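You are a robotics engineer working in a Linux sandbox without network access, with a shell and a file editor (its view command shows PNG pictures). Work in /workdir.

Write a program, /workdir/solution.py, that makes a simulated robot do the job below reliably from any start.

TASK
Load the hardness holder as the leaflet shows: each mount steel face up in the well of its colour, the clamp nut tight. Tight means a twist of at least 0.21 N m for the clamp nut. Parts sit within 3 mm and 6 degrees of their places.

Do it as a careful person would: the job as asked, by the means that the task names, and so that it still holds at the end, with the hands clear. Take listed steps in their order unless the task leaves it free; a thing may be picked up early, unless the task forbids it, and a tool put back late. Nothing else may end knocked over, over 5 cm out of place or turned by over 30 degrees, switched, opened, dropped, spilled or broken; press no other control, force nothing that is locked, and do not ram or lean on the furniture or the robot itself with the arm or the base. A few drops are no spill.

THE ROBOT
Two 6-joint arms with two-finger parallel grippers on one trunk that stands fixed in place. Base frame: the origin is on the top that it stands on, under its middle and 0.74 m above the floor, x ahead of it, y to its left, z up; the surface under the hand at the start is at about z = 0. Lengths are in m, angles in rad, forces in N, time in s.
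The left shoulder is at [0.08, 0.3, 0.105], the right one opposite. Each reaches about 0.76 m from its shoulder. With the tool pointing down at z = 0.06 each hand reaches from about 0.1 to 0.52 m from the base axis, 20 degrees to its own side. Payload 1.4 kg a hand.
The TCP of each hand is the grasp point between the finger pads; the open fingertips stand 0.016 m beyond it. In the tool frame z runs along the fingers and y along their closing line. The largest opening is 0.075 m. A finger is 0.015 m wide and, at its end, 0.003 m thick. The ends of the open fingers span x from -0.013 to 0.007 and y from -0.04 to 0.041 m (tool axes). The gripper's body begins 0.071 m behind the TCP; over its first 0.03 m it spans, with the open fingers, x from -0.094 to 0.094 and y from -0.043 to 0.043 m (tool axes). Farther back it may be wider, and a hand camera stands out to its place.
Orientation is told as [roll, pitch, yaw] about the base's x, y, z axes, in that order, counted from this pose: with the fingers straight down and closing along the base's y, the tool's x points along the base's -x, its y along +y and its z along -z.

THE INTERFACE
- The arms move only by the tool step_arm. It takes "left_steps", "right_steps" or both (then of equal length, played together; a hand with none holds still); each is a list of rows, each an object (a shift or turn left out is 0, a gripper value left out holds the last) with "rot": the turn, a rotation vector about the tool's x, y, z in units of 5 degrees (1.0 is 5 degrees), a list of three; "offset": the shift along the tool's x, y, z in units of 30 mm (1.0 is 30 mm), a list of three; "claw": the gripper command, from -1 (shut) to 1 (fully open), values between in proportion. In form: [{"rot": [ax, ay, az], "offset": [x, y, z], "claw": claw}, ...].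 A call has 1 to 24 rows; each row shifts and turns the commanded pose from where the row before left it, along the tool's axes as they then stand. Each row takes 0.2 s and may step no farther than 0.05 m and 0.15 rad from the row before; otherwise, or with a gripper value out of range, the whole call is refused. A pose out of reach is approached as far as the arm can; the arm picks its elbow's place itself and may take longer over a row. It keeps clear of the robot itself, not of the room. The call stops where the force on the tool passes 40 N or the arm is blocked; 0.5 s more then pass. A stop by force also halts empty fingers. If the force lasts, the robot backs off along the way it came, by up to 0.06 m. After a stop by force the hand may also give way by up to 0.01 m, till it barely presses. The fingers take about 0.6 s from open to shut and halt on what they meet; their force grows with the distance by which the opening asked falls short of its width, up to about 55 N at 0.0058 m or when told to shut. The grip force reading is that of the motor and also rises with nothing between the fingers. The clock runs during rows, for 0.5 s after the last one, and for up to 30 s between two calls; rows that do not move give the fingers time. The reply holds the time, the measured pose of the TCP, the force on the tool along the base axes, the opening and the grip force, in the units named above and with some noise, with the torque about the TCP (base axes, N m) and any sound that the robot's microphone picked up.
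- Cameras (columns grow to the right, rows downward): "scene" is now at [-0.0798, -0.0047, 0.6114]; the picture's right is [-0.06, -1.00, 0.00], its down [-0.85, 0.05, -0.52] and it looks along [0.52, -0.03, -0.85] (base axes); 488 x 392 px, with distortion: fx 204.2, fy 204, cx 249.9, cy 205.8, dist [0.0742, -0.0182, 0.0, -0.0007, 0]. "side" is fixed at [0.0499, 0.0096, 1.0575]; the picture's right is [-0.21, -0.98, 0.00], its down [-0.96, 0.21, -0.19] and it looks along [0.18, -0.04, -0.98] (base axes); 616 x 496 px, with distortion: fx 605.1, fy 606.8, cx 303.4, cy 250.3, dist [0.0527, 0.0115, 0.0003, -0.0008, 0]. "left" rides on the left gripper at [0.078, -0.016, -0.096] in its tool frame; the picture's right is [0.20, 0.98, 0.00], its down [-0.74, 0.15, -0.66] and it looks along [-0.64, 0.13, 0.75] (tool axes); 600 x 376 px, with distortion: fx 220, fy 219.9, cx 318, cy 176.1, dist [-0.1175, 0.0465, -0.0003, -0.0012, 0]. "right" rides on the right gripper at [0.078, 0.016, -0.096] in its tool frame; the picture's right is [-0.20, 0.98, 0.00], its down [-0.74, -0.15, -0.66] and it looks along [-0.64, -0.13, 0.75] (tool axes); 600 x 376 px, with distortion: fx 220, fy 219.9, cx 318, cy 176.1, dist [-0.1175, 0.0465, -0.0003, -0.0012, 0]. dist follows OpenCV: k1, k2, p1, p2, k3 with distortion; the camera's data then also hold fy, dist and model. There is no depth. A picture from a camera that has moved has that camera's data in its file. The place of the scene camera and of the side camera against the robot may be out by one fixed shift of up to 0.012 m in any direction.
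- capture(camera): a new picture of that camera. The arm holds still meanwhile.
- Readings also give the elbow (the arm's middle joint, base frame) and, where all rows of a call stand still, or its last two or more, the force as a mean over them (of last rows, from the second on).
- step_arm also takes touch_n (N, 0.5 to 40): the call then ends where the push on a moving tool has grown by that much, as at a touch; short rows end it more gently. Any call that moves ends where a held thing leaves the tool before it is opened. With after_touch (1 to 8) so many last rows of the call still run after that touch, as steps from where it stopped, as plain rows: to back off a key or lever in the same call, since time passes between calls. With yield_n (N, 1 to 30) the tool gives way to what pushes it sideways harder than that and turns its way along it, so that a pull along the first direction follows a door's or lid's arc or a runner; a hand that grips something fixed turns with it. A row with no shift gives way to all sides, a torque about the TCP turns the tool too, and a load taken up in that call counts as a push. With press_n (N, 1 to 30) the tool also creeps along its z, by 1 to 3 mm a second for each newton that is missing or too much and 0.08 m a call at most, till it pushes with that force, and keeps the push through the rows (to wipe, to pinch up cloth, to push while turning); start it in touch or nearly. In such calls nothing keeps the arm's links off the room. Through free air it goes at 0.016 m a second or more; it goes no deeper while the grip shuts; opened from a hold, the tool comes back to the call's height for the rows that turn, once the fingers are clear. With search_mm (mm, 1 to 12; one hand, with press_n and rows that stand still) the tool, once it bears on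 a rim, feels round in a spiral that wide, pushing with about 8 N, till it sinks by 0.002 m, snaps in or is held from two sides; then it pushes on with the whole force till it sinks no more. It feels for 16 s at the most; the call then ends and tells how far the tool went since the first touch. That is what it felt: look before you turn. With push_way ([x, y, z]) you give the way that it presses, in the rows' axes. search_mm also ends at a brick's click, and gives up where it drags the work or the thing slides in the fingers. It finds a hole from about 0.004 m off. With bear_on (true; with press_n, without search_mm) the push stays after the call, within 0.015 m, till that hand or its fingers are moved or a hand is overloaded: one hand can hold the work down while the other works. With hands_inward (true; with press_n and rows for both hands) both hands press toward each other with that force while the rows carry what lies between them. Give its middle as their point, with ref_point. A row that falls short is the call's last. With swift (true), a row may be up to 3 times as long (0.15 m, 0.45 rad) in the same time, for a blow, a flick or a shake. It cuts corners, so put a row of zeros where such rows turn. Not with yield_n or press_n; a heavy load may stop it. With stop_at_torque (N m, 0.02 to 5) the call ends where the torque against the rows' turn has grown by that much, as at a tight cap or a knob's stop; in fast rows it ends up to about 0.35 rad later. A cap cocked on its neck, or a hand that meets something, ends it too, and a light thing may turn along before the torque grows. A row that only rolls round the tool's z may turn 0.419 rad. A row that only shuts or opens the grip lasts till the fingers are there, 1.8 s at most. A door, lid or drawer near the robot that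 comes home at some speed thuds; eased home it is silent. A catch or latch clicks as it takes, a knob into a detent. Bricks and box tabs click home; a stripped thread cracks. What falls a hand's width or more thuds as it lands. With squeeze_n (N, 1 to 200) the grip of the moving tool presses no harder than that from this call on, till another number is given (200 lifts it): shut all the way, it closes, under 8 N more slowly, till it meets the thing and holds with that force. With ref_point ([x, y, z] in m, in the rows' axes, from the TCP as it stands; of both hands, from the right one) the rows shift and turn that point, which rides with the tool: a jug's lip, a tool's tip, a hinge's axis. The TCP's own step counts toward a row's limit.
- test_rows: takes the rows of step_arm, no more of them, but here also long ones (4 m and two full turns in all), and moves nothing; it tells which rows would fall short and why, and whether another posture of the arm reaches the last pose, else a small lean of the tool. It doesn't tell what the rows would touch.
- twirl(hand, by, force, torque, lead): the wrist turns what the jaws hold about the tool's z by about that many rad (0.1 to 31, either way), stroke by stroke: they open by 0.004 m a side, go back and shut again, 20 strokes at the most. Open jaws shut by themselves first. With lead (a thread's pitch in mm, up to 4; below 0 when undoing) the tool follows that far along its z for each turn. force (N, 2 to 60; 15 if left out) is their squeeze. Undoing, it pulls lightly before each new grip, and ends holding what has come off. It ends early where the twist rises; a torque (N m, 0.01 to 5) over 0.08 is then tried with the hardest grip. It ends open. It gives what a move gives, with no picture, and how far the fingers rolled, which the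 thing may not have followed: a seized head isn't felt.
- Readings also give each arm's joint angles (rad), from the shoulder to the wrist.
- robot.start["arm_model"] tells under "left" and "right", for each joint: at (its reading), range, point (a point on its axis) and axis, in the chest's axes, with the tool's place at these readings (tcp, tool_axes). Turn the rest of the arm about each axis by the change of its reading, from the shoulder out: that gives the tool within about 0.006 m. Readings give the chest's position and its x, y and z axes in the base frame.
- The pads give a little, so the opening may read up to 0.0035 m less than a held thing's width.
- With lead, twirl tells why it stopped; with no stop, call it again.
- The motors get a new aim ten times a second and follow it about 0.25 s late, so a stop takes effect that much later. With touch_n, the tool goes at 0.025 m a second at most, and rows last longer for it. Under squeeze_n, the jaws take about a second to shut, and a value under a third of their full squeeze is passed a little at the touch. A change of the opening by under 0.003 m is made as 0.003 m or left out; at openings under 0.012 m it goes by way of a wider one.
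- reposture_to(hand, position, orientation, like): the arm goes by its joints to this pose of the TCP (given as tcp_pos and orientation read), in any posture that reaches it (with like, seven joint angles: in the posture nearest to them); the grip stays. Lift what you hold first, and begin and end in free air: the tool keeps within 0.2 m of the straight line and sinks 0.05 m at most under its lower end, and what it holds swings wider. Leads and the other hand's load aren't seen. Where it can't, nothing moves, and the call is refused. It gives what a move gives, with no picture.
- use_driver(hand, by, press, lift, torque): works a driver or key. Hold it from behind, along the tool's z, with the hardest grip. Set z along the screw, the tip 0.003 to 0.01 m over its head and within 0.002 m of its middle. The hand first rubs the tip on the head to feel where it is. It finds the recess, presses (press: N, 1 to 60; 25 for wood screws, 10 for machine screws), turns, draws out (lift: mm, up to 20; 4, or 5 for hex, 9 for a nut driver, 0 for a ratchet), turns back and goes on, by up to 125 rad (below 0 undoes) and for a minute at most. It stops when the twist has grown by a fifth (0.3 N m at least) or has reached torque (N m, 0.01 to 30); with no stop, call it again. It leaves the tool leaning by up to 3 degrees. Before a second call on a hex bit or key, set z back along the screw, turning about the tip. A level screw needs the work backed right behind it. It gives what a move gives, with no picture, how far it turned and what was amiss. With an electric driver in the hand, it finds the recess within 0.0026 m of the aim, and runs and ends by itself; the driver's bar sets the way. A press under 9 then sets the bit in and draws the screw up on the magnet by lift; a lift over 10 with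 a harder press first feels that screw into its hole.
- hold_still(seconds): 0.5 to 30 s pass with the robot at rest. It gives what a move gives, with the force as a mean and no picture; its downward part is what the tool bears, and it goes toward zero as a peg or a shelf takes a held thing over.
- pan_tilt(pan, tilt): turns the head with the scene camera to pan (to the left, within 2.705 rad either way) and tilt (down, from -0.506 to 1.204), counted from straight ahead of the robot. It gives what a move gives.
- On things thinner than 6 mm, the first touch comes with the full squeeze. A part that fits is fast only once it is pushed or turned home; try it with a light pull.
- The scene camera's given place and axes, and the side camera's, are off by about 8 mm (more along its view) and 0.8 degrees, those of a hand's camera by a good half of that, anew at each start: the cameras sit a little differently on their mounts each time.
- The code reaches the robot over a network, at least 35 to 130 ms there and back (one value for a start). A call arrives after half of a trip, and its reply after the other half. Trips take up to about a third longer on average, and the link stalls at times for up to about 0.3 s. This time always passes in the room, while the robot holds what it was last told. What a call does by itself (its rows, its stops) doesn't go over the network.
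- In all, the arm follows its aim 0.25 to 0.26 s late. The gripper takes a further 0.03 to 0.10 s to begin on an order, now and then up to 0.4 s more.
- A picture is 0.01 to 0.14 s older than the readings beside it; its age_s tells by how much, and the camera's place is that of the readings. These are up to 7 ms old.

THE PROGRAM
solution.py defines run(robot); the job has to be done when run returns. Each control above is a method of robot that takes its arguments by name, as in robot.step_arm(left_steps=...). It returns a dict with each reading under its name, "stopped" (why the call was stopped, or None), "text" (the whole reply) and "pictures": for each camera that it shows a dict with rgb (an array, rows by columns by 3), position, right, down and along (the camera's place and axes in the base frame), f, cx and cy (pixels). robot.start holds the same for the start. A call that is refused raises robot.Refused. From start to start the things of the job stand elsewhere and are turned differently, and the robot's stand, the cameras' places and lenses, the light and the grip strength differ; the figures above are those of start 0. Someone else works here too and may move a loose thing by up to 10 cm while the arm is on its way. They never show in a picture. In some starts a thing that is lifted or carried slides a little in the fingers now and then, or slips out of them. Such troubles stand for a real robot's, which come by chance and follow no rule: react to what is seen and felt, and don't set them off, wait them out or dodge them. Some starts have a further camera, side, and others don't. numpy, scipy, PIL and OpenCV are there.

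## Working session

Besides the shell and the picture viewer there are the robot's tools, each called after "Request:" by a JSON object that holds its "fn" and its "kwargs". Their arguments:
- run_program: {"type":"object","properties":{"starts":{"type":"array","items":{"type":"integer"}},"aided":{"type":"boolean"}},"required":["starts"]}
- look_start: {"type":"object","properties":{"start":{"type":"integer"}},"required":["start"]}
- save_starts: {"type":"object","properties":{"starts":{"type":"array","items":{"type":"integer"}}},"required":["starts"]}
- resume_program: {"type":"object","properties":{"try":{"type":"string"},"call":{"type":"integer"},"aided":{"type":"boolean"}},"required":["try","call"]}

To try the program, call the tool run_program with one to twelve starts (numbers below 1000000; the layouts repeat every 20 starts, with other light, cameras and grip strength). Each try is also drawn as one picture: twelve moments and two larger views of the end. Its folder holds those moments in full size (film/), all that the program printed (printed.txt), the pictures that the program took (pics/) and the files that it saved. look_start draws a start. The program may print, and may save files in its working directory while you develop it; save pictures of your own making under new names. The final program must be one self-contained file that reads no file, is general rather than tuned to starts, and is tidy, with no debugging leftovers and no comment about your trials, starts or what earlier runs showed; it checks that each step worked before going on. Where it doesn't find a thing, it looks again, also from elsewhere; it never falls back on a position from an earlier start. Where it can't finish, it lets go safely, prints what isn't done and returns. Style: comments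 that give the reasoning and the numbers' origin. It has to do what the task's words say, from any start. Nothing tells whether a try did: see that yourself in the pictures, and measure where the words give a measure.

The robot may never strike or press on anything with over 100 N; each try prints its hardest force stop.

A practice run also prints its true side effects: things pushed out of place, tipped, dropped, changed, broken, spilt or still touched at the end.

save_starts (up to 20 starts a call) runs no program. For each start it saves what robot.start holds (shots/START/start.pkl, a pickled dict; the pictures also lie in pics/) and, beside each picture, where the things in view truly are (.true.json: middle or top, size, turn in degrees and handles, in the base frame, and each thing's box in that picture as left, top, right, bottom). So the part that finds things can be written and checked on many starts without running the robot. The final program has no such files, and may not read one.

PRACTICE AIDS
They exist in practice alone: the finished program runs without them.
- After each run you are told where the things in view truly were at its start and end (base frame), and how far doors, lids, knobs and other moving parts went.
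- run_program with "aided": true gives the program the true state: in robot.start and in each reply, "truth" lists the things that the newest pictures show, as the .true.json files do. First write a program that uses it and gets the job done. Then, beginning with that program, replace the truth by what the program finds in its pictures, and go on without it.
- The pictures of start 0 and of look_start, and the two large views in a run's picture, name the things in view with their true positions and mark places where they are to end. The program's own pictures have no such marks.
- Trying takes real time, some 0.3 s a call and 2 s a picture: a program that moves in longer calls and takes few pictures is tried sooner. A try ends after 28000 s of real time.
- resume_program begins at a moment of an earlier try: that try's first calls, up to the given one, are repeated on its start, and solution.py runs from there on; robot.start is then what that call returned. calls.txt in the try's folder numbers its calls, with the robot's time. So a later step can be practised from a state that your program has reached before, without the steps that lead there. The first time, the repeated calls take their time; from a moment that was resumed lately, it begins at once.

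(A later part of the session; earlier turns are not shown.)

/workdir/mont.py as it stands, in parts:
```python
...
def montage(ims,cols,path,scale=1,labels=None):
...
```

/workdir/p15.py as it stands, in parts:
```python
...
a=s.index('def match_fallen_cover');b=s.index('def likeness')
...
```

Request:
{"fn": "run_program", "kwargs": {"starts": [143,144,145,146,148,151,152,153,154,156,157,159], "aided": false}}

```text
start 143: the program ran to its end; ended at 968 s after 622 calls; force stops 0; side effects: none; picture: runs/023_start143/film.png
truly, at the start (base frame, m): polished mount middle [0.404, 0.165, 0.02], turned 8.0 degrees; polished mount middle [0.23, -0.245, 0.02], turned -23.0 degrees; polished mount middle [0.402, -0.021, 0.02], turned -56.0 degrees; polished mount middle [0.202, -0.369, 0.02], turned 158.0 degrees; polished mount middle [0.294, 0.255, 0.015], turned -3.0 degrees; polished mount middle [0.287, 0.178, 0.02], turned 168.0 degrees; guide pin middle [0.244, 0.013, 0.027], turned -118.0 degrees; guide pin middle [0.289, 0.023, 0.027], turned -88.0 degrees; window cover middle [0.355, -0.305, 0.02], turned -90.0 degrees; clamp washer middle [0.23, 0.165, 0.02], turned -90.0 degrees; clamp nut middle [0.344, 0.175, 0.018], turned 87.0 degrees; blue t-shirt middle [0.312, 0.372, 0.044], its own corners (two of the hem, then the upper outer ends) [[0.32, 0.278, 0.003], [0.294, 0.382, 0.002], [0.441, 0.291, 0.012], [0.253, 0.303, 0.001]], the middle of its top edge [0.344, 0.482, 0.005], 12% lying open; hardness holder leaflet middle [0.579, -0.16, 0.133], turned -92.0 degrees; grey kit board middle [0.315, -0.1, 0.011], turned -90.0 degrees; holder base middle [0.28, -0.1, 0.045], turned -90.0 degrees; yellow duster middle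 [0.267, -0.589, 0.018], its own corners [[0.304, -0.517, 0.001], [0.345, -0.631, 0.001], [0.293, -0.664, 0.016], [0.185, -0.599, 0.001]], 23% lying open
truly, at the end (base frame, m): polished mount middle [0.28, -0.154, 0.032], turned -89.0 degrees; polished mount middle [0.327, -0.127, 0.032], turned -89.0 degrees; polished mount middle [0.326, -0.073, 0.032], turned -90.0 degrees; polished mount middle [0.279, -0.046, 0.032], turned -91.0 degrees; polished mount middle [0.233, -0.073, 0.032], turned -89.0 degrees; polished mount middle [0.233, -0.127, 0.032], turned -89.0 degrees; guide pin middle [0.346, -0.1, 0.039], turned 61.0 degrees; guide pin middle [0.214, -0.1, 0.039], turned -88.0 degrees; window cover middle [0.28, -0.1, 0.052], turned -90.0 degrees; clamp washer middle [0.279, -0.1, 0.064], turned 89.0 degrees; clamp nut middle [0.28, -0.1, 0.074], turned -71.0 degrees; blue t-shirt middle [0.312, 0.372, 0.044], its own corners (two of the hem, then the upper outer ends) [[0.32, 0.278, 0.003], [0.294, 0.382, 0.002], [0.441, 0.291, 0.012], [0.253, 0.303, 0.001]], the middle of its top edge [0.344, 0.482, 0.005], 12% lying open; yellow duster middle [0.267, -0.589, 0.018], its own corners [[0.304, -0.517, 0.001], [0.345, -0.631, 0.001], [0.293, -0.664, 0.016], [0.185, -0.599, 0.001]], 23% lying open; holder base middle [0.28, -0.1, 0.045], turned -90.0 degrees; grey kit board middle [0.315, -0.1, 0.011], turned -90.0 degrees; hardness holder leaflet middle [0.579, -0.16, 0.133], turned -92.0 degrees
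The holder is loaded and tight.

start 144: the program ran to its end; ended at 1065 s after 670 calls; force stops 0; side effects: none; picture: runs/023_start144/film.png
truly, at the start (base frame, m): polished mount middle [0.382, 0.266, 0.02], turned -40.0 degrees; polished mount middle [0.202, -0.274, 0.02], turned 180.0 degrees; polished mount middle [0.394, 0.125, 0.02], turned -171.0 degrees; polished mount middle [0.155, -0.235, 0.01], turned 110.0 degrees; polished mount middle [0.299, 0.121, 0.02], turned 36.0 degrees; polished mount middle [0.143, 0.286, 0.01], turned -87.0 degrees; guide pin middle [0.404, -0.088, 0.027], turned -81.0 degrees; guide pin middle [0.405, 0.216, 0.027], turned 178.0 degrees; window cover middle [0.355, -0.205, 0.02], turned -90.0 degrees; clamp washer middle [0.23, 0.265, 0.02], turned -90.0 degrees; clamp nut middle [0.28, 0.286, 0.018], turned 76.0 degrees; blue t-shirt middle [0.312, 0.472, 0.044], its own corners (two of the hem, then the upper outer ends) [[0.32, 0.378, 0.003], [0.294, 0.482, 0.002], [0.441, 0.391, 0.012], [0.253, 0.403, 0.001]], the middle of its top edge [0.344, 0.582, 0.005], 12% lying open; yellow duster middle [0.267, -0.489, 0.018], its own corners [[0.304, -0.417, 0.001], [0.345, -0.531, 0.001], [0.293, -0.564, 0.016], [0.185, -0.499, 0.001]], 23% lying open; hardness holder leaflet middle [0.572, 0.034, 0.133], turned -95.0 degrees; grey kit board middle [0.315, 0.0, 0.011], turned -90.0 degrees; holder base middle [0.28, 0.0, 0.045], turned -90.0 degrees
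truly, at the end (base frame, m): polished mount middle [0.28, -0.054, 0.032], turned -88.0 degrees; polished mount middle [0.327, -0.026, 0.032], turned -91.0 degrees; polished mount middle [0.327, 0.027, 0.032], turned -90.0 degrees; polished mount middle [0.28, 0.054, 0.032], turned -90.0 degrees; polished mount middle [0.233, 0.028, 0.032], turned -90.0 degrees; polished mount middle [0.233, -0.026, 0.032], turned -89.0 degrees; guide pin middle [0.346, 0.0, 0.039], turned -20.0 degrees; guide pin middle [0.214, 0.0, 0.039], turned 176.0 degrees; window cover middle [0.28, 0.001, 0.052], turned -90.0 degrees; clamp washer middle [0.28, 0.001, 0.064], turned 105.0 degrees; clamp nut middle [0.28, 0.0, 0.074], turned 6.0 degrees; blue t-shirt middle [0.311, 0.47, 0.038], its own corners (two of the hem, then the upper outer ends) [[0.322, 0.376, 0.002], [0.293, 0.481, 0.002], [0.445, 0.396, 0.013], [0.252, 0.399, 0.001]], the middle of its top edge [0.344, 0.583, 0.004], 13% lying open; yellow duster middle [0.267, -0.489, 0.018], its own corners [[0.304, -0.417, 0.001], [0.345, -0.531, 0.001], [0.293, -0.564, 0.016], [0.185, -0.499, 0.001]], 23% lying open
The holder is loaded and tight.

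start 145: the program ran to its end; ended at 938 s after 623 calls; force stops 0; side effects: none; picture: runs/023_start145/film.png
truly, at the start (base frame, m): polished mount middle [0.282, 0.224, 0.02], turned 28.0 degrees; polished mount middle [0.231, 0.113, 0.02], turned 95.0 degrees; polished mount middle [0.404, -0.109, 0.02], turned 78.0 degrees; polished mount middle [0.178, 0.22, 0.015], turned -100.0 degrees; polished mount middle [0.359, 0.242, 0.015], turned -16.0 degrees; guide pin middle [0.233, 0.204, 0.027], turned 49.0 degrees; guide pin middle [0.283, 0.054, 0.027], turned 13.0 degrees; window cover middle [0.355, -0.305, 0.02], turned -90.0 degrees; clamp washer middle [0.23, 0.165, 0.02], turned -90.0 degrees; clamp nut middle [0.329, 0.04, 0.018], turned -94.0 degrees; blue t-shirt middle [0.312, 0.372, 0.044], its own corners (two of the hem, then the upper outer ends) [[0.32, 0.278, 0.003], [0.294, 0.382, 0.002], [0.441, 0.291, 0.012], [0.253, 0.303, 0.001]], the middle of its top edge [0.344, 0.482, 0.005], 12% lying open; hardness holder leaflet middle [0.571, -0.149, 0.133], turned -92.0 degrees; grey kit board middle [0.315, -0.1, 0.011], turned -90.0 degrees; holder base middle [0.28, -0.1, 0.045], turned -90.0 degrees; yellow duster middle [0.267, -0.589, 0.018], its own corners [[0.304, -0.517, 0.001], [0.345, -0.631, 0.001], [0.293, -0.664, 0.016], [0.185, -0.599, 0.001]], 23% lying open
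truly, at the end (base frame, m): polished mount middle [0.28, -0.154, 0.032], turned -89.0 degrees; polished mount middle [0.326, -0.127, 0.032], turned -89.0 degrees; polished mount middle [0.327, -0.073, 0.032], turned -91.0 degrees; polished mount middle [0.28, -0.046, 0.032], turned -90.0 degrees; polished mount middle [0.233, -0.073, 0.032], turned -86.0 degrees; polished mount middle [0.233, -0.127, 0.032], turned -90.0 degrees; guide pin middle [0.214, -0.1, 0.039], turned -26.0 degrees; guide pin middle [0.346, -0.1, 0.039], turned 28.0 degrees; window cover middle [0.28, -0.1, 0.052], turned -90.0 degrees; clamp washer middle [0.279, -0.101, 0.064], turned -85.0 degrees; clamp nut middle [0.28, -0.1, 0.074], turned -114.0 degrees; blue t-shirt middle [0.312, 0.372, 0.044], its own corners (two of the hem, then the upper outer ends) [[0.32, 0.278, 0.003], [0.294, 0.382, 0.002], [0.441, 0.291, 0.012], [0.253, 0.303, 0.001]], the middle of its top edge [0.344, 0.482, 0.005], 12% lying open; yellow duster middle [0.267, -0.589, 0.018], its own corners [[0.304, -0.517, 0.001], [0.345, -0.631, 0.001], [0.293, -0.664, 0.016], [0.185, -0.599, 0.001]], 23% lying open; holder base middle [0.28, -0.1, 0.045], turned -90.0 degrees; grey kit board middle [0.315, -0.1, 0.011], turned -90.0 degrees; hardness holder leaflet middle [0.571, -0.149, 0.133], turned -92.0 degrees
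The holder is loaded and tight.

start 146: the program ran to its end; ended at 969 s after 625 calls; force stops 0; side effects: none; picture: runs/023_start146/film.png
truly, at the start (base frame, m): polished mount middle [0.321, 0.076, 0.02], turned -17.0 degrees; polished mount middle [0.208, -0.231, 0.02], turned -3.0 degrees; polished mount middle [0.174, 0.192, 0.015], turned -67.0 degrees; polished mount middle [0.156, -0.33, 0.01], turned -105.0 degrees; polished mount middle [0.283, 0.244, 0.015], turned -74.0 degrees; polished mount middle [0.396, 0.208, 0.02], turned 3.0 degrees; guide pin middle [0.359, 0.182, 0.027], turned -8.0 degrees; guide pin middle [0.391, -0.172, 0.027], turned 64.0 degrees; window cover middle [0.355, -0.305, 0.02], turned -90.0 degrees; clamp washer middle [0.23, 0.165, 0.02], turned -90.0 degrees; clamp nut middle [0.418, -0.005, 0.018], turned 176.0 degrees; blue t-shirt middle [0.312, 0.372, 0.044], its own corners (two of the hem, then the upper outer ends) [[0.32, 0.278, 0.003], [0.294, 0.382, 0.002], [0.441, 0.291, 0.012], [0.253, 0.303, 0.001]], the middle of its top edge [0.344, 0.482, 0.005], 12% lying open; grey kit board middle [0.315, -0.1, 0.011], turned -90.0 degrees; holder base middle [0.28, -0.1, 0.045], turned -90.0 degrees; hardness holder leaflet middle [0.566, -0.056, 0.133], turned -90.0 degrees; yellow duster middle [0.267, -0.589, 0.018], its own corners [[0.304, -0.517, 0.001], [0.345, -0.631, 0.001], [0.293, -0.664, 0.016], [0.185, -0.599, 0.001]], 23% lying open
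truly, at the end (base frame, m): polished mount middle [0.28, -0.155, 0.032], turned -90.0 degrees; polished mount middle [0.327, -0.128, 0.032], turned -91.0 degrees; polished mount middle [0.326, -0.073, 0.032], turned -88.0 degrees; polished mount middle [0.28, -0.047, 0.032], turned -89.0 degrees; polished mount middle [0.233, -0.074, 0.032], turned -92.0 degrees; polished mount middle [0.233, -0.127, 0.032], turned -91.0 degrees; guide pin middle [0.214, -0.1, 0.039], turned 127.0 degrees; guide pin middle [0.346, -0.1, 0.039], turned 63.0 degrees; window cover middle [0.28, -0.101, 0.052], turned -90.0 degrees; clamp washer middle [0.279, -0.1, 0.064], turned 14.0 degrees; clamp nut middle [0.28, -0.1, 0.074], turned 155.0 degrees; blue t-shirt middle [0.312, 0.372, 0.044], its own corners (two of the hem, then the upper outer ends) [[0.32, 0.278, 0.003], [0.294, 0.382, 0.002], [0.441, 0.291, 0.012], [0.253, 0.303, 0.001]], the middle of its top edge [0.344, 0.482, 0.005], 12% lying open; yellow duster middle [0.267, -0.589, 0.018], its own corners [[0.304, -0.517, 0.001], [0.345, -0.631, 0.001], [0.293, -0.664, 0.016], [0.185, -0.599, 0.001]], 23% lying open; holder base middle [0.28, -0.1, 0.045], turned -90.0 degrees; grey kit board middle [0.315, -0.1, 0.011], turned -90.0 degrees
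The holder is loaded and tight.

start 148: the program ran to its end; ended at 939 s after 620 calls; force stops 0; side effects: none; picture: runs/023_start148/film.png
truly, at the start (base frame, m): polished mount middle [0.246, 0.246, 0.014], turned -148.0 degrees; polished mount middle [0.244, -0.257, 0.02], turned 156.0 degrees; polished mount middle [0.339, 0.218, 0.02], turned 165.0 degrees; polished mount middle [0.23, -0.363, 0.02], turned 83.0 degrees; polished mount middle [0.166, 0.197, 0.01], turned -4.0 degrees; polished mount middle [0.294, 0.046, 0.02], turned 88.0 degrees; guide pin middle [0.297, 0.242, 0.017], turned -86.0 degrees; guide pin middle [0.173, -0.11, 0.017], turned 100.0 degrees; window cover middle [0.355, -0.305, 0.02], turned -90.0 degrees; clamp washer middle [0.23, 0.165, 0.02], turned -90.0 degrees; clamp nut middle [0.335, 0.145, 0.018], turned 51.0 degrees; blue t-shirt middle [0.312, 0.372, 0.044], its own corners (two of the hem, then the upper outer ends) [[0.32, 0.278, 0.003], [0.294, 0.382, 0.002], [0.441, 0.291, 0.012], [0.253, 0.303, 0.001]], the middle of its top edge [0.344, 0.482, 0.005], 12% lying open; grey kit board middle [0.315, -0.1, 0.011], turned -90.0 degrees; holder base middle [0.28, -0.1, 0.045], turned -90.0 degrees; hardness holder leaflet middle [0.596, -0.05, 0.133], turned -90.0 degrees; yellow duster middle [0.267, -0.589, 0.018], its own corners [[0.304, -0.517, 0.001], [0.345, -0.631, 0.001], [0.293, -0.664, 0.016], [0.185, -0.599, 0.001]], 23% lying open
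truly, at the end (base frame, m): polished mount middle [0.28, -0.154, 0.032], turned -89.0 degrees; polished mount middle [0.327, -0.127, 0.032], turned -91.0 degrees; polished mount middle [0.327, -0.073, 0.032], turned -90.0 degrees; polished mount middle [0.28, -0.046, 0.032], turned -91.0 degrees; polished mount middle [0.233, -0.073, 0.032], turned -91.0 degrees; polished mount middle [0.233, -0.127, 0.032], turned -90.0 degrees; guide pin middle [0.214, -0.1, 0.039], turned 94.0 degrees; guide pin middle [0.346, -0.1, 0.039], turned -109.0 degrees; window cover middle [0.28, -0.099, 0.052], turned -90.0 degrees; clamp washer middle [0.28, -0.101, 0.064], turned 105.0 degrees; clamp nut middle [0.28, -0.1, 0.074], turned -30.0 degrees; blue t-shirt middle [0.312, 0.372, 0.044], its own corners (two of the hem, then the upper outer ends) [[0.32, 0.278, 0.003], [0.294, 0.382, 0.002], [0.441, 0.291, 0.012], [0.253, 0.303, 0.001]], the middle of its top edge [0.344, 0.482, 0.005], 12% lying open; yellow duster middle [0.267, -0.589, 0.018], its own corners [[0.304, -0.517, 0.001], [0.345, -0.631, 0.001], [0.293, -0.664, 0.016], [0.185, -0.599, 0.001]], 23% lying open; holder base middle [0.28, -0.1, 0.045], turned -90.0 degrees; grey kit board middle [0.315, -0.1, 0.011], turned -90.0 degrees
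The holder is loaded and tight.

start 151: the program ran to its end; ended at 1189 s after 783 calls; force stops 0; side effects: none; picture: runs/023_start151/film.png
truly, at the start (base frame, m): polished mount middle [0.429, 0.3, 0.02], turned -126.0 degrees; polished mount middle [0.407, 0.15, 0.02], turned 99.0 degrees; polished mount middle [0.366, 0.409, 0.015], turned -173.0 degrees; polished mount middle [0.178, -0.246, 0.015], turned -9.0 degrees; polished mount middle [0.422, 0.092, 0.02], turned -14.0 degrees; polished mount middle [0.227, 0.389, 0.016], turned 151.0 degrees; guide pin middle [0.416, -0.027, 0.027], turned 178.0 degrees; guide pin middle [0.327, 0.207, 0.027], turned -169.0 degrees; window cover middle [0.355, -0.199, 0.02], turned 178.0 degrees; clamp washer middle [0.23, 0.315, 0.02], turned -90.0 degrees; clamp nut middle [0.159, 0.08, 0.008], turned 135.0 degrees; yellow duster middle [0.267, -0.439, 0.018], its own corners [[0.304, -0.367, 0.001], [0.345, -0.481, 0.001], [0.293, -0.514, 0.016], [0.185, -0.449, 0.001]], 23% lying open; blue t-shirt middle [0.312, 0.522, 0.044], its own corners (two of the hem, then the upper outer ends) [[0.32, 0.428, 0.003], [0.294, 0.532, 0.002], [0.441, 0.441, 0.012], [0.253, 0.453, 0.001]], the middle of its top edge [0.344, 0.632, 0.005], 12% lying open; grey kit board middle [0.315, 0.05, 0.011], turned -90.0 degrees; holder base middle [0.28, 0.05, 0.045], turned -90.0 degrees; hardness holder leaflet middle [0.596, 0.045, 0.133], turned -91.0 degrees
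truly, at the end (base frame, m): polished mount middle [0.28, -0.005, 0.032], turned -92.0 degrees; polished mount middle [0.326, 0.023, 0.032], turned -92.0 degrees; polished mount middle [0.327, 0.076, 0.032], turned -88.0 degrees; polished mount middle [0.28, 0.104, 0.032], turned -92.0 degrees; polished mount middle [0.233, 0.076, 0.032], turned -89.0 degrees; polished mount middle [0.234, 0.023, 0.032], turned -91.0 degrees; guide pin middle [0.214, 0.05, 0.039], turned -151.0 degrees; guide pin middle [0.346, 0.05, 0.039], turned -169.0 degrees; window cover middle [0.28, 0.05, 0.052], turned -90.0 degrees; clamp washer middle [0.28, 0.05, 0.064], turned -15.0 degrees; clamp nut middle [0.28, 0.05, 0.074], turned 68.0 degrees; blue t-shirt middle [0.312, 0.522, 0.042], its own corners (two of the hem, then the upper outer ends) [[0.32, 0.428, 0.003], [0.294, 0.532, 0.002], [0.442, 0.442, 0.012], [0.253, 0.453, 0.001]], the middle of its top edge [0.344, 0.632, 0.005], 12% lying open; yellow duster middle [0.267, -0.439, 0.018], its own corners [[0.304, -0.367, 0.001], [0.345, -0.481, 0.001], [0.293, -0.514, 0.016], [0.185, -0.449, 0.001]], 23% lying open; holder base middle [0.28, 0.05, 0.045], turned -90.0 degrees; grey kit board middle [0.315, 0.05, 0.011], turned -90.0 degrees
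The holder is loaded and tight.

start 152: the program ran to its end; ended at 1455 s after 883 calls; force stops 0; side effects: none; picture: runs/023_start152/film.png
truly, at the start (base frame, m): polished mount middle [0.36, 0.083, 0.02], turned -102.0 degrees; polished mount middle [0.16, -0.18, 0.02], turned -13.0 degrees; polished mount middle [0.251, 0.201, 0.02], turned 162.0 degrees; polished mount middle [0.196, -0.281, 0.02], turned 172.0 degrees; polished mount middle [0.264, 0.339, 0.016], turned 152.0 degrees; polished mount middle [0.162, 0.324, 0.02], turned -57.0 degrees; guide pin middle [0.291, 0.281, 0.027], turned 31.0 degrees; guide pin middle [0.354, 0.023, 0.027], turned 140.0 degrees; window cover middle [0.305, -0.205, 0.02], turned -90.0 degrees; clamp washer middle [0.18, 0.265, 0.02], turned -90.0 degrees; clamp nut middle [0.131, 0.146, 0.013], turned 37.0 degrees; blue t-shirt middle [0.262, 0.472, 0.044], its own corners (two of the hem, then the upper outer ends) [[0.27, 0.378, 0.003], [0.244, 0.482, 0.002], [0.391, 0.391, 0.012], [0.203, 0.403, 0.001]], the middle of its top edge [0.294, 0.582, 0.005], 12% lying open; hardness holder leaflet middle [0.545, -0.047, 0.133], turned -88.0 degrees; yellow duster middle [0.217, -0.489, 0.018], its own corners [[0.254, -0.417, 0.001], [0.295, -0.531, 0.001], [0.243, -0.564, 0.016], [0.135, -0.499, 0.001]], 23% lying open; grey kit board middle [0.265, 0.0, 0.011], turned -90.0 degrees; holder base middle [0.23, 0.0, 0.045], turned -90.0 degrees
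truly, at the end (base frame, m): polished mount middle [0.23, -0.054, 0.032], turned -90.0 degrees; polished mount middle [0.276, -0.027, 0.032], turned -90.0 degrees; polished mount middle [0.277, 0.027, 0.032], turned -91.0 degrees; polished mount middle [0.23, 0.054, 0.032], turned -90.0 degrees; polished mount middle [0.183, 0.027, 0.032], turned -91.0 degrees; polished mount middle [0.183, -0.027, 0.032], turned -89.0 degrees; guide pin middle [0.164, 0.0, 0.039], turned 121.0 degrees; guide pin middle [0.296, 0.0, 0.039], turned -70.0 degrees; window cover middle [0.23, 0.0, 0.052], turned -90.0 degrees; clamp washer middle [0.231, 0.0, 0.064], turned 164.0 degrees; clamp nut middle [0.23, 0.0, 0.074], turned -98.0 degrees; blue t-shirt middle [0.263, 0.472, 0.043], its own corners (two of the hem, then the upper outer ends) [[0.27, 0.378, 0.003], [0.244, 0.482, 0.002], [0.392, 0.392, 0.012], [0.203, 0.403, 0.001]], the middle of its top edge [0.294, 0.582, 0.005], 12% lying open; yellow duster middle [0.217, -0.489, 0.018], its own corners [[0.254, -0.417, 0.001], [0.295, -0.531, 0.001], [0.243, -0.564, 0.016], [0.135, -0.499, 0.001]], 23% lying open
The holder is loaded and tight.

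start 153: the program ran to its end; ended at 849 s after 534 calls; force stops 0; side effects: none; picture: runs/023_start153/film.png
truly, at the start (base frame, m): polished mount middle [0.169, 0.09, 0.01], turned -15.0 degrees; polished mount middle [0.174, -0.265, 0.015], turned 46.0 degrees; polished mount middle [0.42, 0.257, 0.02], turned -138.0 degrees; polished mount middle [0.25, -0.118, 0.02], turned 62.0 degrees; polished mount middle [0.415, 0.159, 0.02], turned -7.0 degrees; polished mount middle [0.202, 0.327, 0.02], turned -68.0 degrees; guide pin middle [0.295, 0.173, 0.027], turned 72.0 degrees; guide pin middle [0.342, 0.311, 0.027], turned 85.0 degrees; window cover middle [0.351, -0.242, 0.02], turned -172.0 degrees; clamp washer middle [0.23, 0.265, 0.02], turned -90.0 degrees; clamp nut middle [0.317, 0.249, 0.018], turned 61.0 degrees; blue t-shirt middle [0.312, 0.472, 0.044], its own corners (two of the hem, then the upper outer ends) [[0.32, 0.378, 0.003], [0.294, 0.482, 0.002], [0.441, 0.391, 0.012], [0.253, 0.403, 0.001]], the middle of its top edge [0.344, 0.582, 0.005], 12% lying open; yellow duster middle [0.267, -0.489, 0.018], its own corners [[0.304, -0.417, 0.001], [0.345, -0.531, 0.001], [0.293, -0.564, 0.016], [0.185, -0.499, 0.001]], 23% lying open; grey kit board middle [0.315, 0.0, 0.011], turned -90.0 degrees; holder base middle [0.28, 0.0, 0.045], turned -90.0 degrees; hardness holder leaflet middle [0.588, 0.01, 0.133], turned -93.0 degrees
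truly, at the end (base frame, m): polished mount middle [0.28, -0.054, 0.032], turned -90.0 degrees; polished mount middle [0.327, -0.027, 0.032], turned -91.0 degrees; polished mount middle [0.327, 0.027, 0.032], turned -90.0 degrees; polished mount middle [0.28, 0.054, 0.032], turned -93.0 degrees; polished mount middle [0.234, 0.027, 0.032], turned -90.0 degrees; polished mount middle [0.233, -0.027, 0.032], turned -89.0 degrees; guide pin middle [0.346, 0.0, 0.039], turned 116.0 degrees; guide pin middle [0.214, 0.0, 0.039], turned -95.0 degrees; window cover middle [0.28, 0.0, 0.052], turned 90.0 degrees; clamp washer middle [0.281, 0.001, 0.064], turned -179.0 degrees; clamp nut middle [0.28, 0.0, 0.074], turned -98.0 degrees; blue t-shirt middle [0.312, 0.472, 0.044], its own corners (two of the hem, then the upper outer ends) [[0.32, 0.378, 0.003], [0.294, 0.482, 0.002], [0.441, 0.391, 0.012], [0.253, 0.403, 0.001]], the middle of its top edge [0.344, 0.582, 0.005], 12% lying open; yellow duster middle [0.267, -0.489, 0.018], its own corners [[0.304, -0.417, 0.001], [0.345, -0.531, 0.001], [0.293, -0.564, 0.016], [0.185, -0.499, 0.001]], 23% lying open
The holder is loaded and tight.

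start 154: the program ran to its end; ended at 910 s after 592 calls; force stops 0; side effects: none; picture: runs/023_start154/film.png
truly, at the start (base frame, m): polished mount middle [0.402, 0.213, 0.02], turned 165.0 degrees; polished mount middle [0.153, 0.062, 0.01], turned -63.0 degrees; polished mount middle [0.33, 0.127, 0.02], turned -92.0 degrees; polished mount middle [0.136, -0.242, 0.01], turned 27.0 degrees; polished mount middle [0.399, -0.094, 0.02], turned 21.0 degrees; polished mount middle [0.227, 0.14, 0.02], turned -80.0 degrees; guide pin middle [0.259, 0.307, 0.027], turned -117.0 degrees; guide pin middle [0.329, 0.21, 0.027], turned 59.0 degrees; window cover middle [0.282, -0.293, 0.02], turned 146.0 degrees; clamp washer middle [0.23, 0.265, 0.02], turned -90.0 degrees; clamp nut middle [0.39, 0.158, 0.018], turned -60.0 degrees; blue t-shirt middle [0.312, 0.472, 0.044], its own corners (two of the hem, then the upper outer ends) [[0.32, 0.378, 0.003], [0.294, 0.482, 0.002], [0.441, 0.391, 0.012], [0.253, 0.403, 0.001]], the middle of its top edge [0.344, 0.582, 0.005], 12% lying open; yellow duster middle [0.267, -0.489, 0.018], its own corners [[0.304, -0.417, 0.001], [0.345, -0.531, 0.001], [0.293, -0.564, 0.016], [0.185, -0.499, 0.001]], 23% lying open; grey kit board middle [0.315, 0.0, 0.011], turned -90.0 degrees; holder base middle [0.28, 0.0, 0.045], turned -90.0 degrees; hardness holder leaflet middle [0.594, -0.022, 0.133], turned -90.0 degrees
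truly, at the end (base frame, m): polished mount middle [0.28, -0.054, 0.032], turned -90.0 degrees; polished mount middle [0.326, -0.027, 0.032], turned -92.0 degrees; polished mount middle [0.327, 0.027, 0.032], turned -91.0 degrees; polished mount middle [0.28, 0.054, 0.032], turned -90.0 degrees; polished mount middle [0.234, 0.027, 0.032], turned -91.0 degrees; polished mount middle [0.234, -0.027, 0.032], turned -94.0 degrees; guide pin middle [0.214, 0.0, 0.039], turned 110.0 degrees; guide pin middle [0.346, 0.0, 0.039], turned -1.0 degrees; window cover middle [0.281, 0.0, 0.052], turned 90.0 degrees; clamp washer middle [0.28, 0.001, 0.064], turned 164.0 degrees; clamp nut middle [0.28, 0.0, 0.074], turned -141.0 degrees; blue t-shirt middle [0.312, 0.472, 0.044], its own corners (two of the hem, then the upper outer ends) [[0.32, 0.378, 0.003], [0.294, 0.482, 0.002], [0.441, 0.391, 0.012], [0.253, 0.403, 0.001]], the middle of its top edge [0.344, 0.582, 0.005], 12% lying open; yellow duster middle [0.267, -0.489, 0.018], its own corners [[0.304, -0.417, 0.001], [0.345, -0.531, 0.001], [0.293, -0.564, 0.016], [0.185, -0.499, 0.001]], 23% lying open
The holder is loaded and tight.

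start 156: the program ran to its end; ended at 1023 s after 645 calls; force stops 0; side effects: none; picture: runs/023_start156/film.png
truly, at the start (base frame, m): polished mount middle [0.307, 0.306, 0.015], turned 6.0 degrees; polished mount middle [0.133, -0.126, 0.01], turned -130.0 degrees; polished mount middle [0.412, 0.077, 0.02], turned -89.0 degrees; polished mount middle [0.162, -0.069, 0.01], turned -173.0 degrees; polished mount middle [0.313, 0.214, 0.02], turned 176.0 degrees; polished mount middle [0.274, 0.105, 0.02], turned -98.0 degrees; guide pin middle [0.171, 0.066, 0.017], turned -39.0 degrees; guide pin middle [0.212, 0.107, 0.027], turned -63.0 degrees; window cover middle [0.355, -0.255, 0.02], turned -90.0 degrees; clamp washer middle [0.23, 0.215, 0.02], turned -90.0 degrees; clamp nut middle [0.414, 0.162, 0.018], turned -34.0 degrees; blue t-shirt middle [0.312, 0.422, 0.044], its own corners (two of the hem, then the upper outer ends) [[0.32, 0.328, 0.003], [0.294, 0.432, 0.002], [0.441, 0.341, 0.012], [0.253, 0.353, 0.001]], the middle of its top edge [0.344, 0.532, 0.005], 12% lying open; grey kit board middle [0.315, -0.05, 0.011], turned -90.0 degrees; holder base middle [0.28, -0.05, 0.045], turned -90.0 degrees; hardness holder leaflet middle [0.574, -0.05, 0.133], turned -88.0 degrees; yellow duster middle [0.267, -0.539, 0.018], its own corners [[0.304, -0.467, 0.001], [0.345, -0.581, 0.001], [0.293, -0.614, 0.016], [0.185, -0.549, 0.001]], 23% lying open
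truly, at the end (base frame, m): polished mount middle [0.28, -0.104, 0.032], turned -90.0 degrees; polished mount middle [0.326, -0.077, 0.032], turned -91.0 degrees; polished mount middle [0.326, -0.023, 0.032], turned -91.0 degrees; polished mount middle [0.28, 0.004, 0.032], turned -91.0 degrees; polished mount middle [0.233, -0.023, 0.032], turned -91.0 degrees; polished mount middle [0.234, -0.077, 0.032], turned -91.0 degrees; guide pin middle [0.214, -0.05, 0.039], turned -39.0 degrees; guide pin middle [0.346, -0.05, 0.039], turned -88.0 degrees; window cover middle [0.279, -0.05, 0.052], turned -90.0 degrees; clamp washer middle [0.28, -0.049, 0.064], turned 59.0 degrees; clamp nut middle [0.28, -0.05, 0.074], turned -116.0 degrees; blue t-shirt middle [0.312, 0.422, 0.044], its own corners (two of the hem, then the upper outer ends) [[0.32, 0.328, 0.003], [0.294, 0.432, 0.002], [0.441, 0.341, 0.012], [0.253, 0.353, 0.001]], the middle of its top edge [0.344, 0.532, 0.005], 12% lying open; yellow duster middle [0.267, -0.539, 0.018], its own corners [[0.304, -0.467, 0.001], [0.345, -0.581, 0.001], [0.293, -0.614, 0.016], [0.185, -0.549, 0.001]], 23% lying open; holder base middle [0.28, -0.05, 0.045], turned -90.0 degrees; grey kit board middle [0.315, -0.05, 0.011], turned -90.0 degrees
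The holder is loaded and tight.

start 157: the program ran to its end; ended at 995 s after 626 calls; force stops 0; side effects: none; picture: runs/023_start157/film.png
truly, at the start (base frame, m): polished mount middle [0.408, 0.226, 0.02], turned 104.0 degrees; polished mount middle [0.168, -0.247, 0.01], turned -38.0 degrees; polished mount middle [0.285, 0.2, 0.02], turned 159.0 degrees; polished mount middle [0.16, 0.038, 0.01], turned -118.0 degrees; polished mount middle [0.405, 0.165, 0.02], turned -106.0 degrees; polished mount middle [0.173, 0.283, 0.01], turned -156.0 degrees; guide pin middle [0.234, 0.321, 0.027], turned -179.0 degrees; guide pin middle [0.218, 0.143, 0.027], turned 81.0 degrees; window cover middle [0.326, -0.283, 0.02], turned -128.0 degrees; clamp washer middle [0.23, 0.265, 0.02], turned -90.0 degrees; clamp nut middle [0.368, 0.321, 0.018], turned 27.0 degrees; blue t-shirt middle [0.312, 0.472, 0.044], its own corners (two of the hem, then the upper outer ends) [[0.32, 0.378, 0.003], [0.294, 0.482, 0.002], [0.441, 0.391, 0.012], [0.253, 0.403, 0.001]], the middle of its top edge [0.344, 0.582, 0.005], 12% lying open; yellow duster middle [0.267, -0.489, 0.018], its own corners [[0.304, -0.417, 0.001], [0.345, -0.531, 0.001], [0.293, -0.564, 0.016], [0.185, -0.499, 0.001]], 23% lying open; hardness holder leaflet middle [0.593, -0.048, 0.133], turned -90.0 degrees; grey kit board middle [0.315, 0.0, 0.011], turned -90.0 degrees; holder base middle [0.28, 0.0, 0.045], turned -90.0 degrees
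truly, at the end (base frame, m): polished mount middle [0.28, -0.053, 0.032], turned -90.0 degrees; polished mount middle [0.327, -0.027, 0.032], turned -91.0 degrees; polished mount middle [0.327, 0.027, 0.032], turned -90.0 degrees; polished mount middle [0.28, 0.054, 0.032], turned -90.0 degrees; polished mount middle [0.234, 0.027, 0.032], turned -91.0 degrees; polished mount middle [0.233, -0.027, 0.032], turned -90.0 degrees; guide pin middle [0.214, 0.0, 0.039], turned 31.0 degrees; guide pin middle [0.346, 0.0, 0.039], turned 80.0 degrees; window cover middle [0.28, 0.001, 0.052], turned -90.0 degrees; clamp washer middle [0.281, 0.001, 0.064], turned 90.0 degrees; clamp nut middle [0.28, 0.0, 0.074], turned -54.0 degrees; blue t-shirt middle [0.312, 0.472, 0.044], its own corners (two of the hem, then the upper outer ends) [[0.32, 0.378, 0.003], [0.294, 0.482, 0.002], [0.441, 0.391, 0.012], [0.253, 0.403, 0.001]], the middle of its top edge [0.344, 0.582, 0.005], 12% lying open; yellow duster middle [0.267, -0.489, 0.018], its own corners [[0.304, -0.417, 0.001], [0.345, -0.531, 0.001], [0.293, -0.564, 0.016], [0.185, -0.499, 0.001]], 23% lying open
The holder is loaded and tight.

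start 159: the program ran to its end; ended at 1009 s after 609 calls; force stops 0; side effects: none; picture: runs/023_start159/film.png
truly, at the start (base frame, m): polished mount middle [0.379, 0.18, 0.02], turned 0.0 degrees; polished mount middle [0.155, 0.004, 0.01], turned -148.0 degrees; polished mount middle [0.295, 0.193, 0.02], turned 43.0 degrees; polished mount middle [0.207, -0.273, 0.02], turned 54.0 degrees; polished mount middle [0.375, 0.13, 0.02], turned -171.0 degrees; polished mount middle [0.311, 0.071, 0.02], turned 169.0 degrees; guide pin middle [0.181, 0.239, 0.017], turned -37.0 degrees; guide pin middle [0.35, 0.222, 0.027], turned -176.0 degrees; window cover middle [0.355, -0.305, 0.02], turned -90.0 degrees; clamp washer middle [0.23, 0.165, 0.02], turned -90.0 degrees; clamp nut middle [0.39, 0.019, 0.018], turned -83.0 degrees; blue t-shirt middle [0.312, 0.372, 0.044], its own corners (two of the hem, then the upper outer ends) [[0.32, 0.278, 0.003], [0.294, 0.382, 0.002], [0.441, 0.291, 0.012], [0.253, 0.303, 0.001]], the middle of its top edge [0.344, 0.482, 0.005], 12% lying open; grey kit board middle [0.315, -0.1, 0.011], turned -90.0 degrees; hardness holder leaflet middle [0.556, -0.101, 0.133], turned -90.0 degrees; holder base middle [0.28, -0.1, 0.045], turned -90.0 degrees; yellow duster middle [0.267, -0.589, 0.018], its own corners [[0.304, -0.517, 0.001], [0.345, -0.631, 0.001], [0.293, -0.664, 0.016], [0.185, -0.599, 0.001]], 23% lying open
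truly, at the end (base frame, m): polished mount middle [0.28, -0.154, 0.032], turned -89.0 degrees; polished mount middle [0.326, -0.127, 0.032], turned -90.0 degrees; polished mount middle [0.327, -0.073, 0.032], turned -89.0 degrees; polished mount middle [0.28, -0.047, 0.032], turned -91.0 degrees; polished mount middle [0.233, -0.073, 0.032], turned -90.0 degrees; polished mount middle [0.234, -0.128, 0.032], turned -91.0 degrees; guide pin middle [0.346, -0.1, 0.039], turned 114.0 degrees; guide pin middle [0.214, -0.1, 0.039], turned 94.0 degrees; window cover middle [0.281, -0.1, 0.052], turned -90.0 degrees; clamp washer middle [0.28, -0.099, 0.064], turned 150.0 degrees; clamp nut middle [0.28, -0.1, 0.074], turned -99.0 degrees; blue t-shirt middle [0.312, 0.372, 0.044], its own corners (two of the hem, then the upper outer ends) [[0.32, 0.278, 0.003], [0.294, 0.382, 0.002], [0.441, 0.291, 0.012], [0.253, 0.303, 0.001]], the middle of its top edge [0.344, 0.482, 0.005], 12% lying open; yellow duster middle [0.267, -0.589, 0.018], its own corners [[0.304, -0.517, 0.001], [0.345, -0.631, 0.001], [0.293, -0.664, 0.016], [0.185, -0.599, 0.001]], 23% lying open; holder base middle [0.28, -0.1, 0.045], turned -90.0 degrees; grey kit board middle [0.315, -0.1, 0.011], turned -90.0 degrees; hardness holder leaflet middle [0.556, -0.101, 0.133], turned -90.0 degrees
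The holder is loaded and tight.
```

```bash
cd /workdir && md5sum solution.py clean_v1.py && ls runs/023_start143 runs/023_start143/film && ls runs/023_start143/pics | tail -3 && wc runs/023_start143/calls.txt && tail -14 runs/023_start143/calls.txt | cut -c1-260 && cat runs/023_start143/printed.txt
```

```text
bec6c5e3fb2f101e6d9a87d6432de703  solution.py
bec6c5e3fb2f101e6d9a87d6432de703  clean_v1.py
runs/023_start143:
calls.txt
film
film.png
pics
printed.txt
solution.py

runs/023_start143/film:
00_0s.png
01_57s.png
02_88s.png
03_130s.png
04_165s.png
05_232s.png
06_292s.png
07_413s.png
08_514s.png
09_712s.png
10_840s.png
11_968s.png
641_right.png
672_right.json
672_right.png
  622  2488 12740 runs/023_start143/calls.txt
609 947.0 s step_arm
610 948.3 s step_arm
611 949.7 s step_arm
612 951.1 s step_arm
613 952.5 s step_arm
614 953.9 s step_arm
615 955.2 s step_arm
616 956.6 s step_arm
617 958.2 s step_arm
618 959.5 s step_arm
619 960.9 s step_arm
620 963.1 s step_arm
621 963.2 s capture
622 968.3 s step_arm
The holder is loaded and tight.
```

View /workdir/runs/023_start152/film.png

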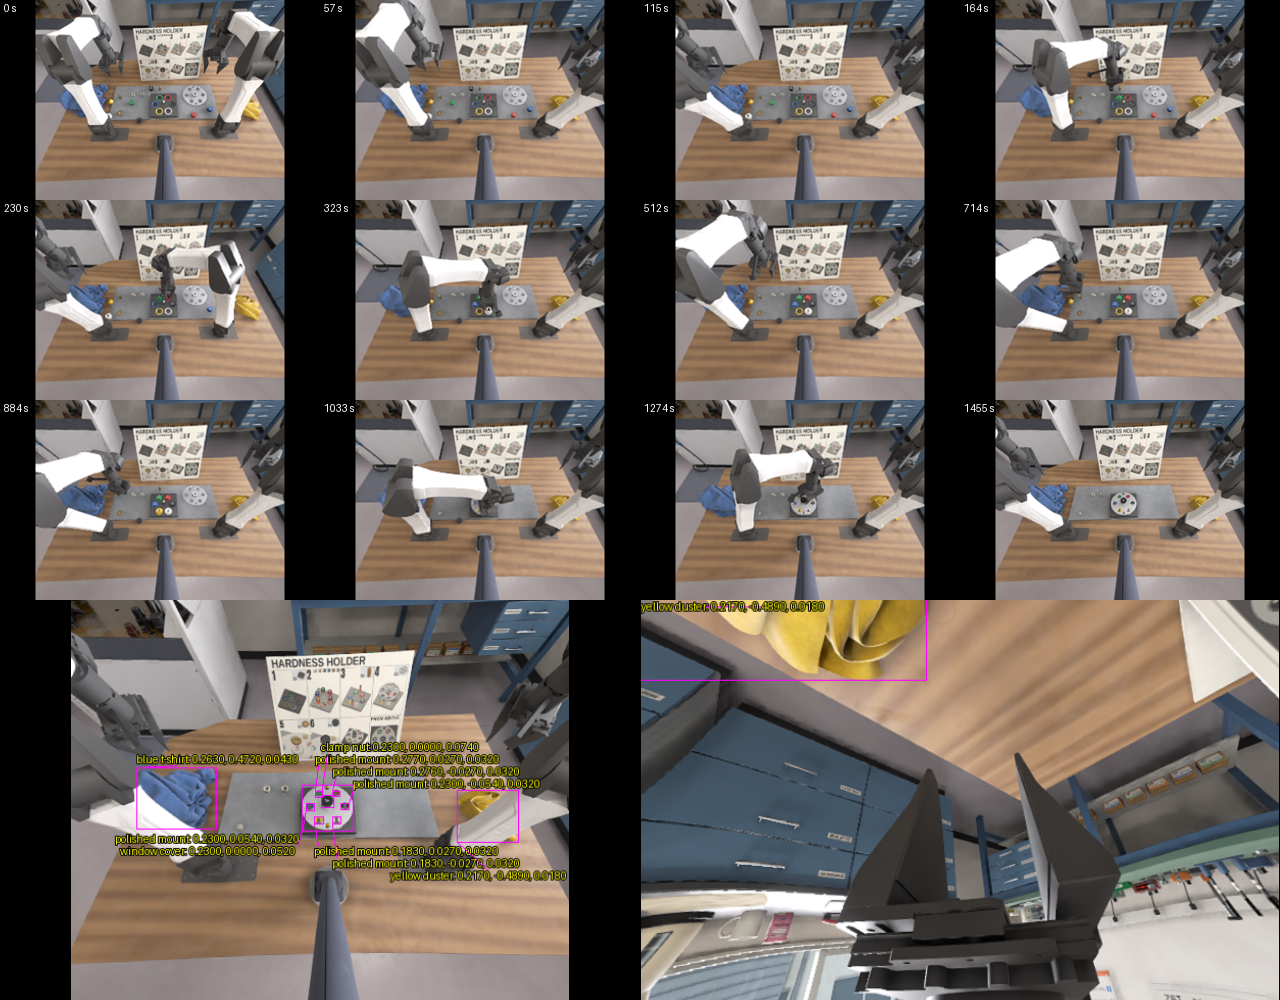

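```bash
cd /workdir && export OMP_NUM_THREADS=1; cat > t50.py <<'E'
import sys,glob,cv2,numpy as np,os
from mont import montage
ims=[];lab=[]
for d in sorted(glob.glob(f'runs/{sys.argv[1]}_start*')):
    f=max(glob.glob(d+'/pics/*.png'),key=lambda f:int(os.path.basename(f).split('_')[0]))
    im=cv2.imread(f)[...,::-1];ims.append(np.ascontiguousarray(im[10:230,190:430]));lab.append(d[-3:])
montage(ims,4,'v/a.png',1.7,lab)
E
python3 t50.py 023
```

```text
(no output)
```

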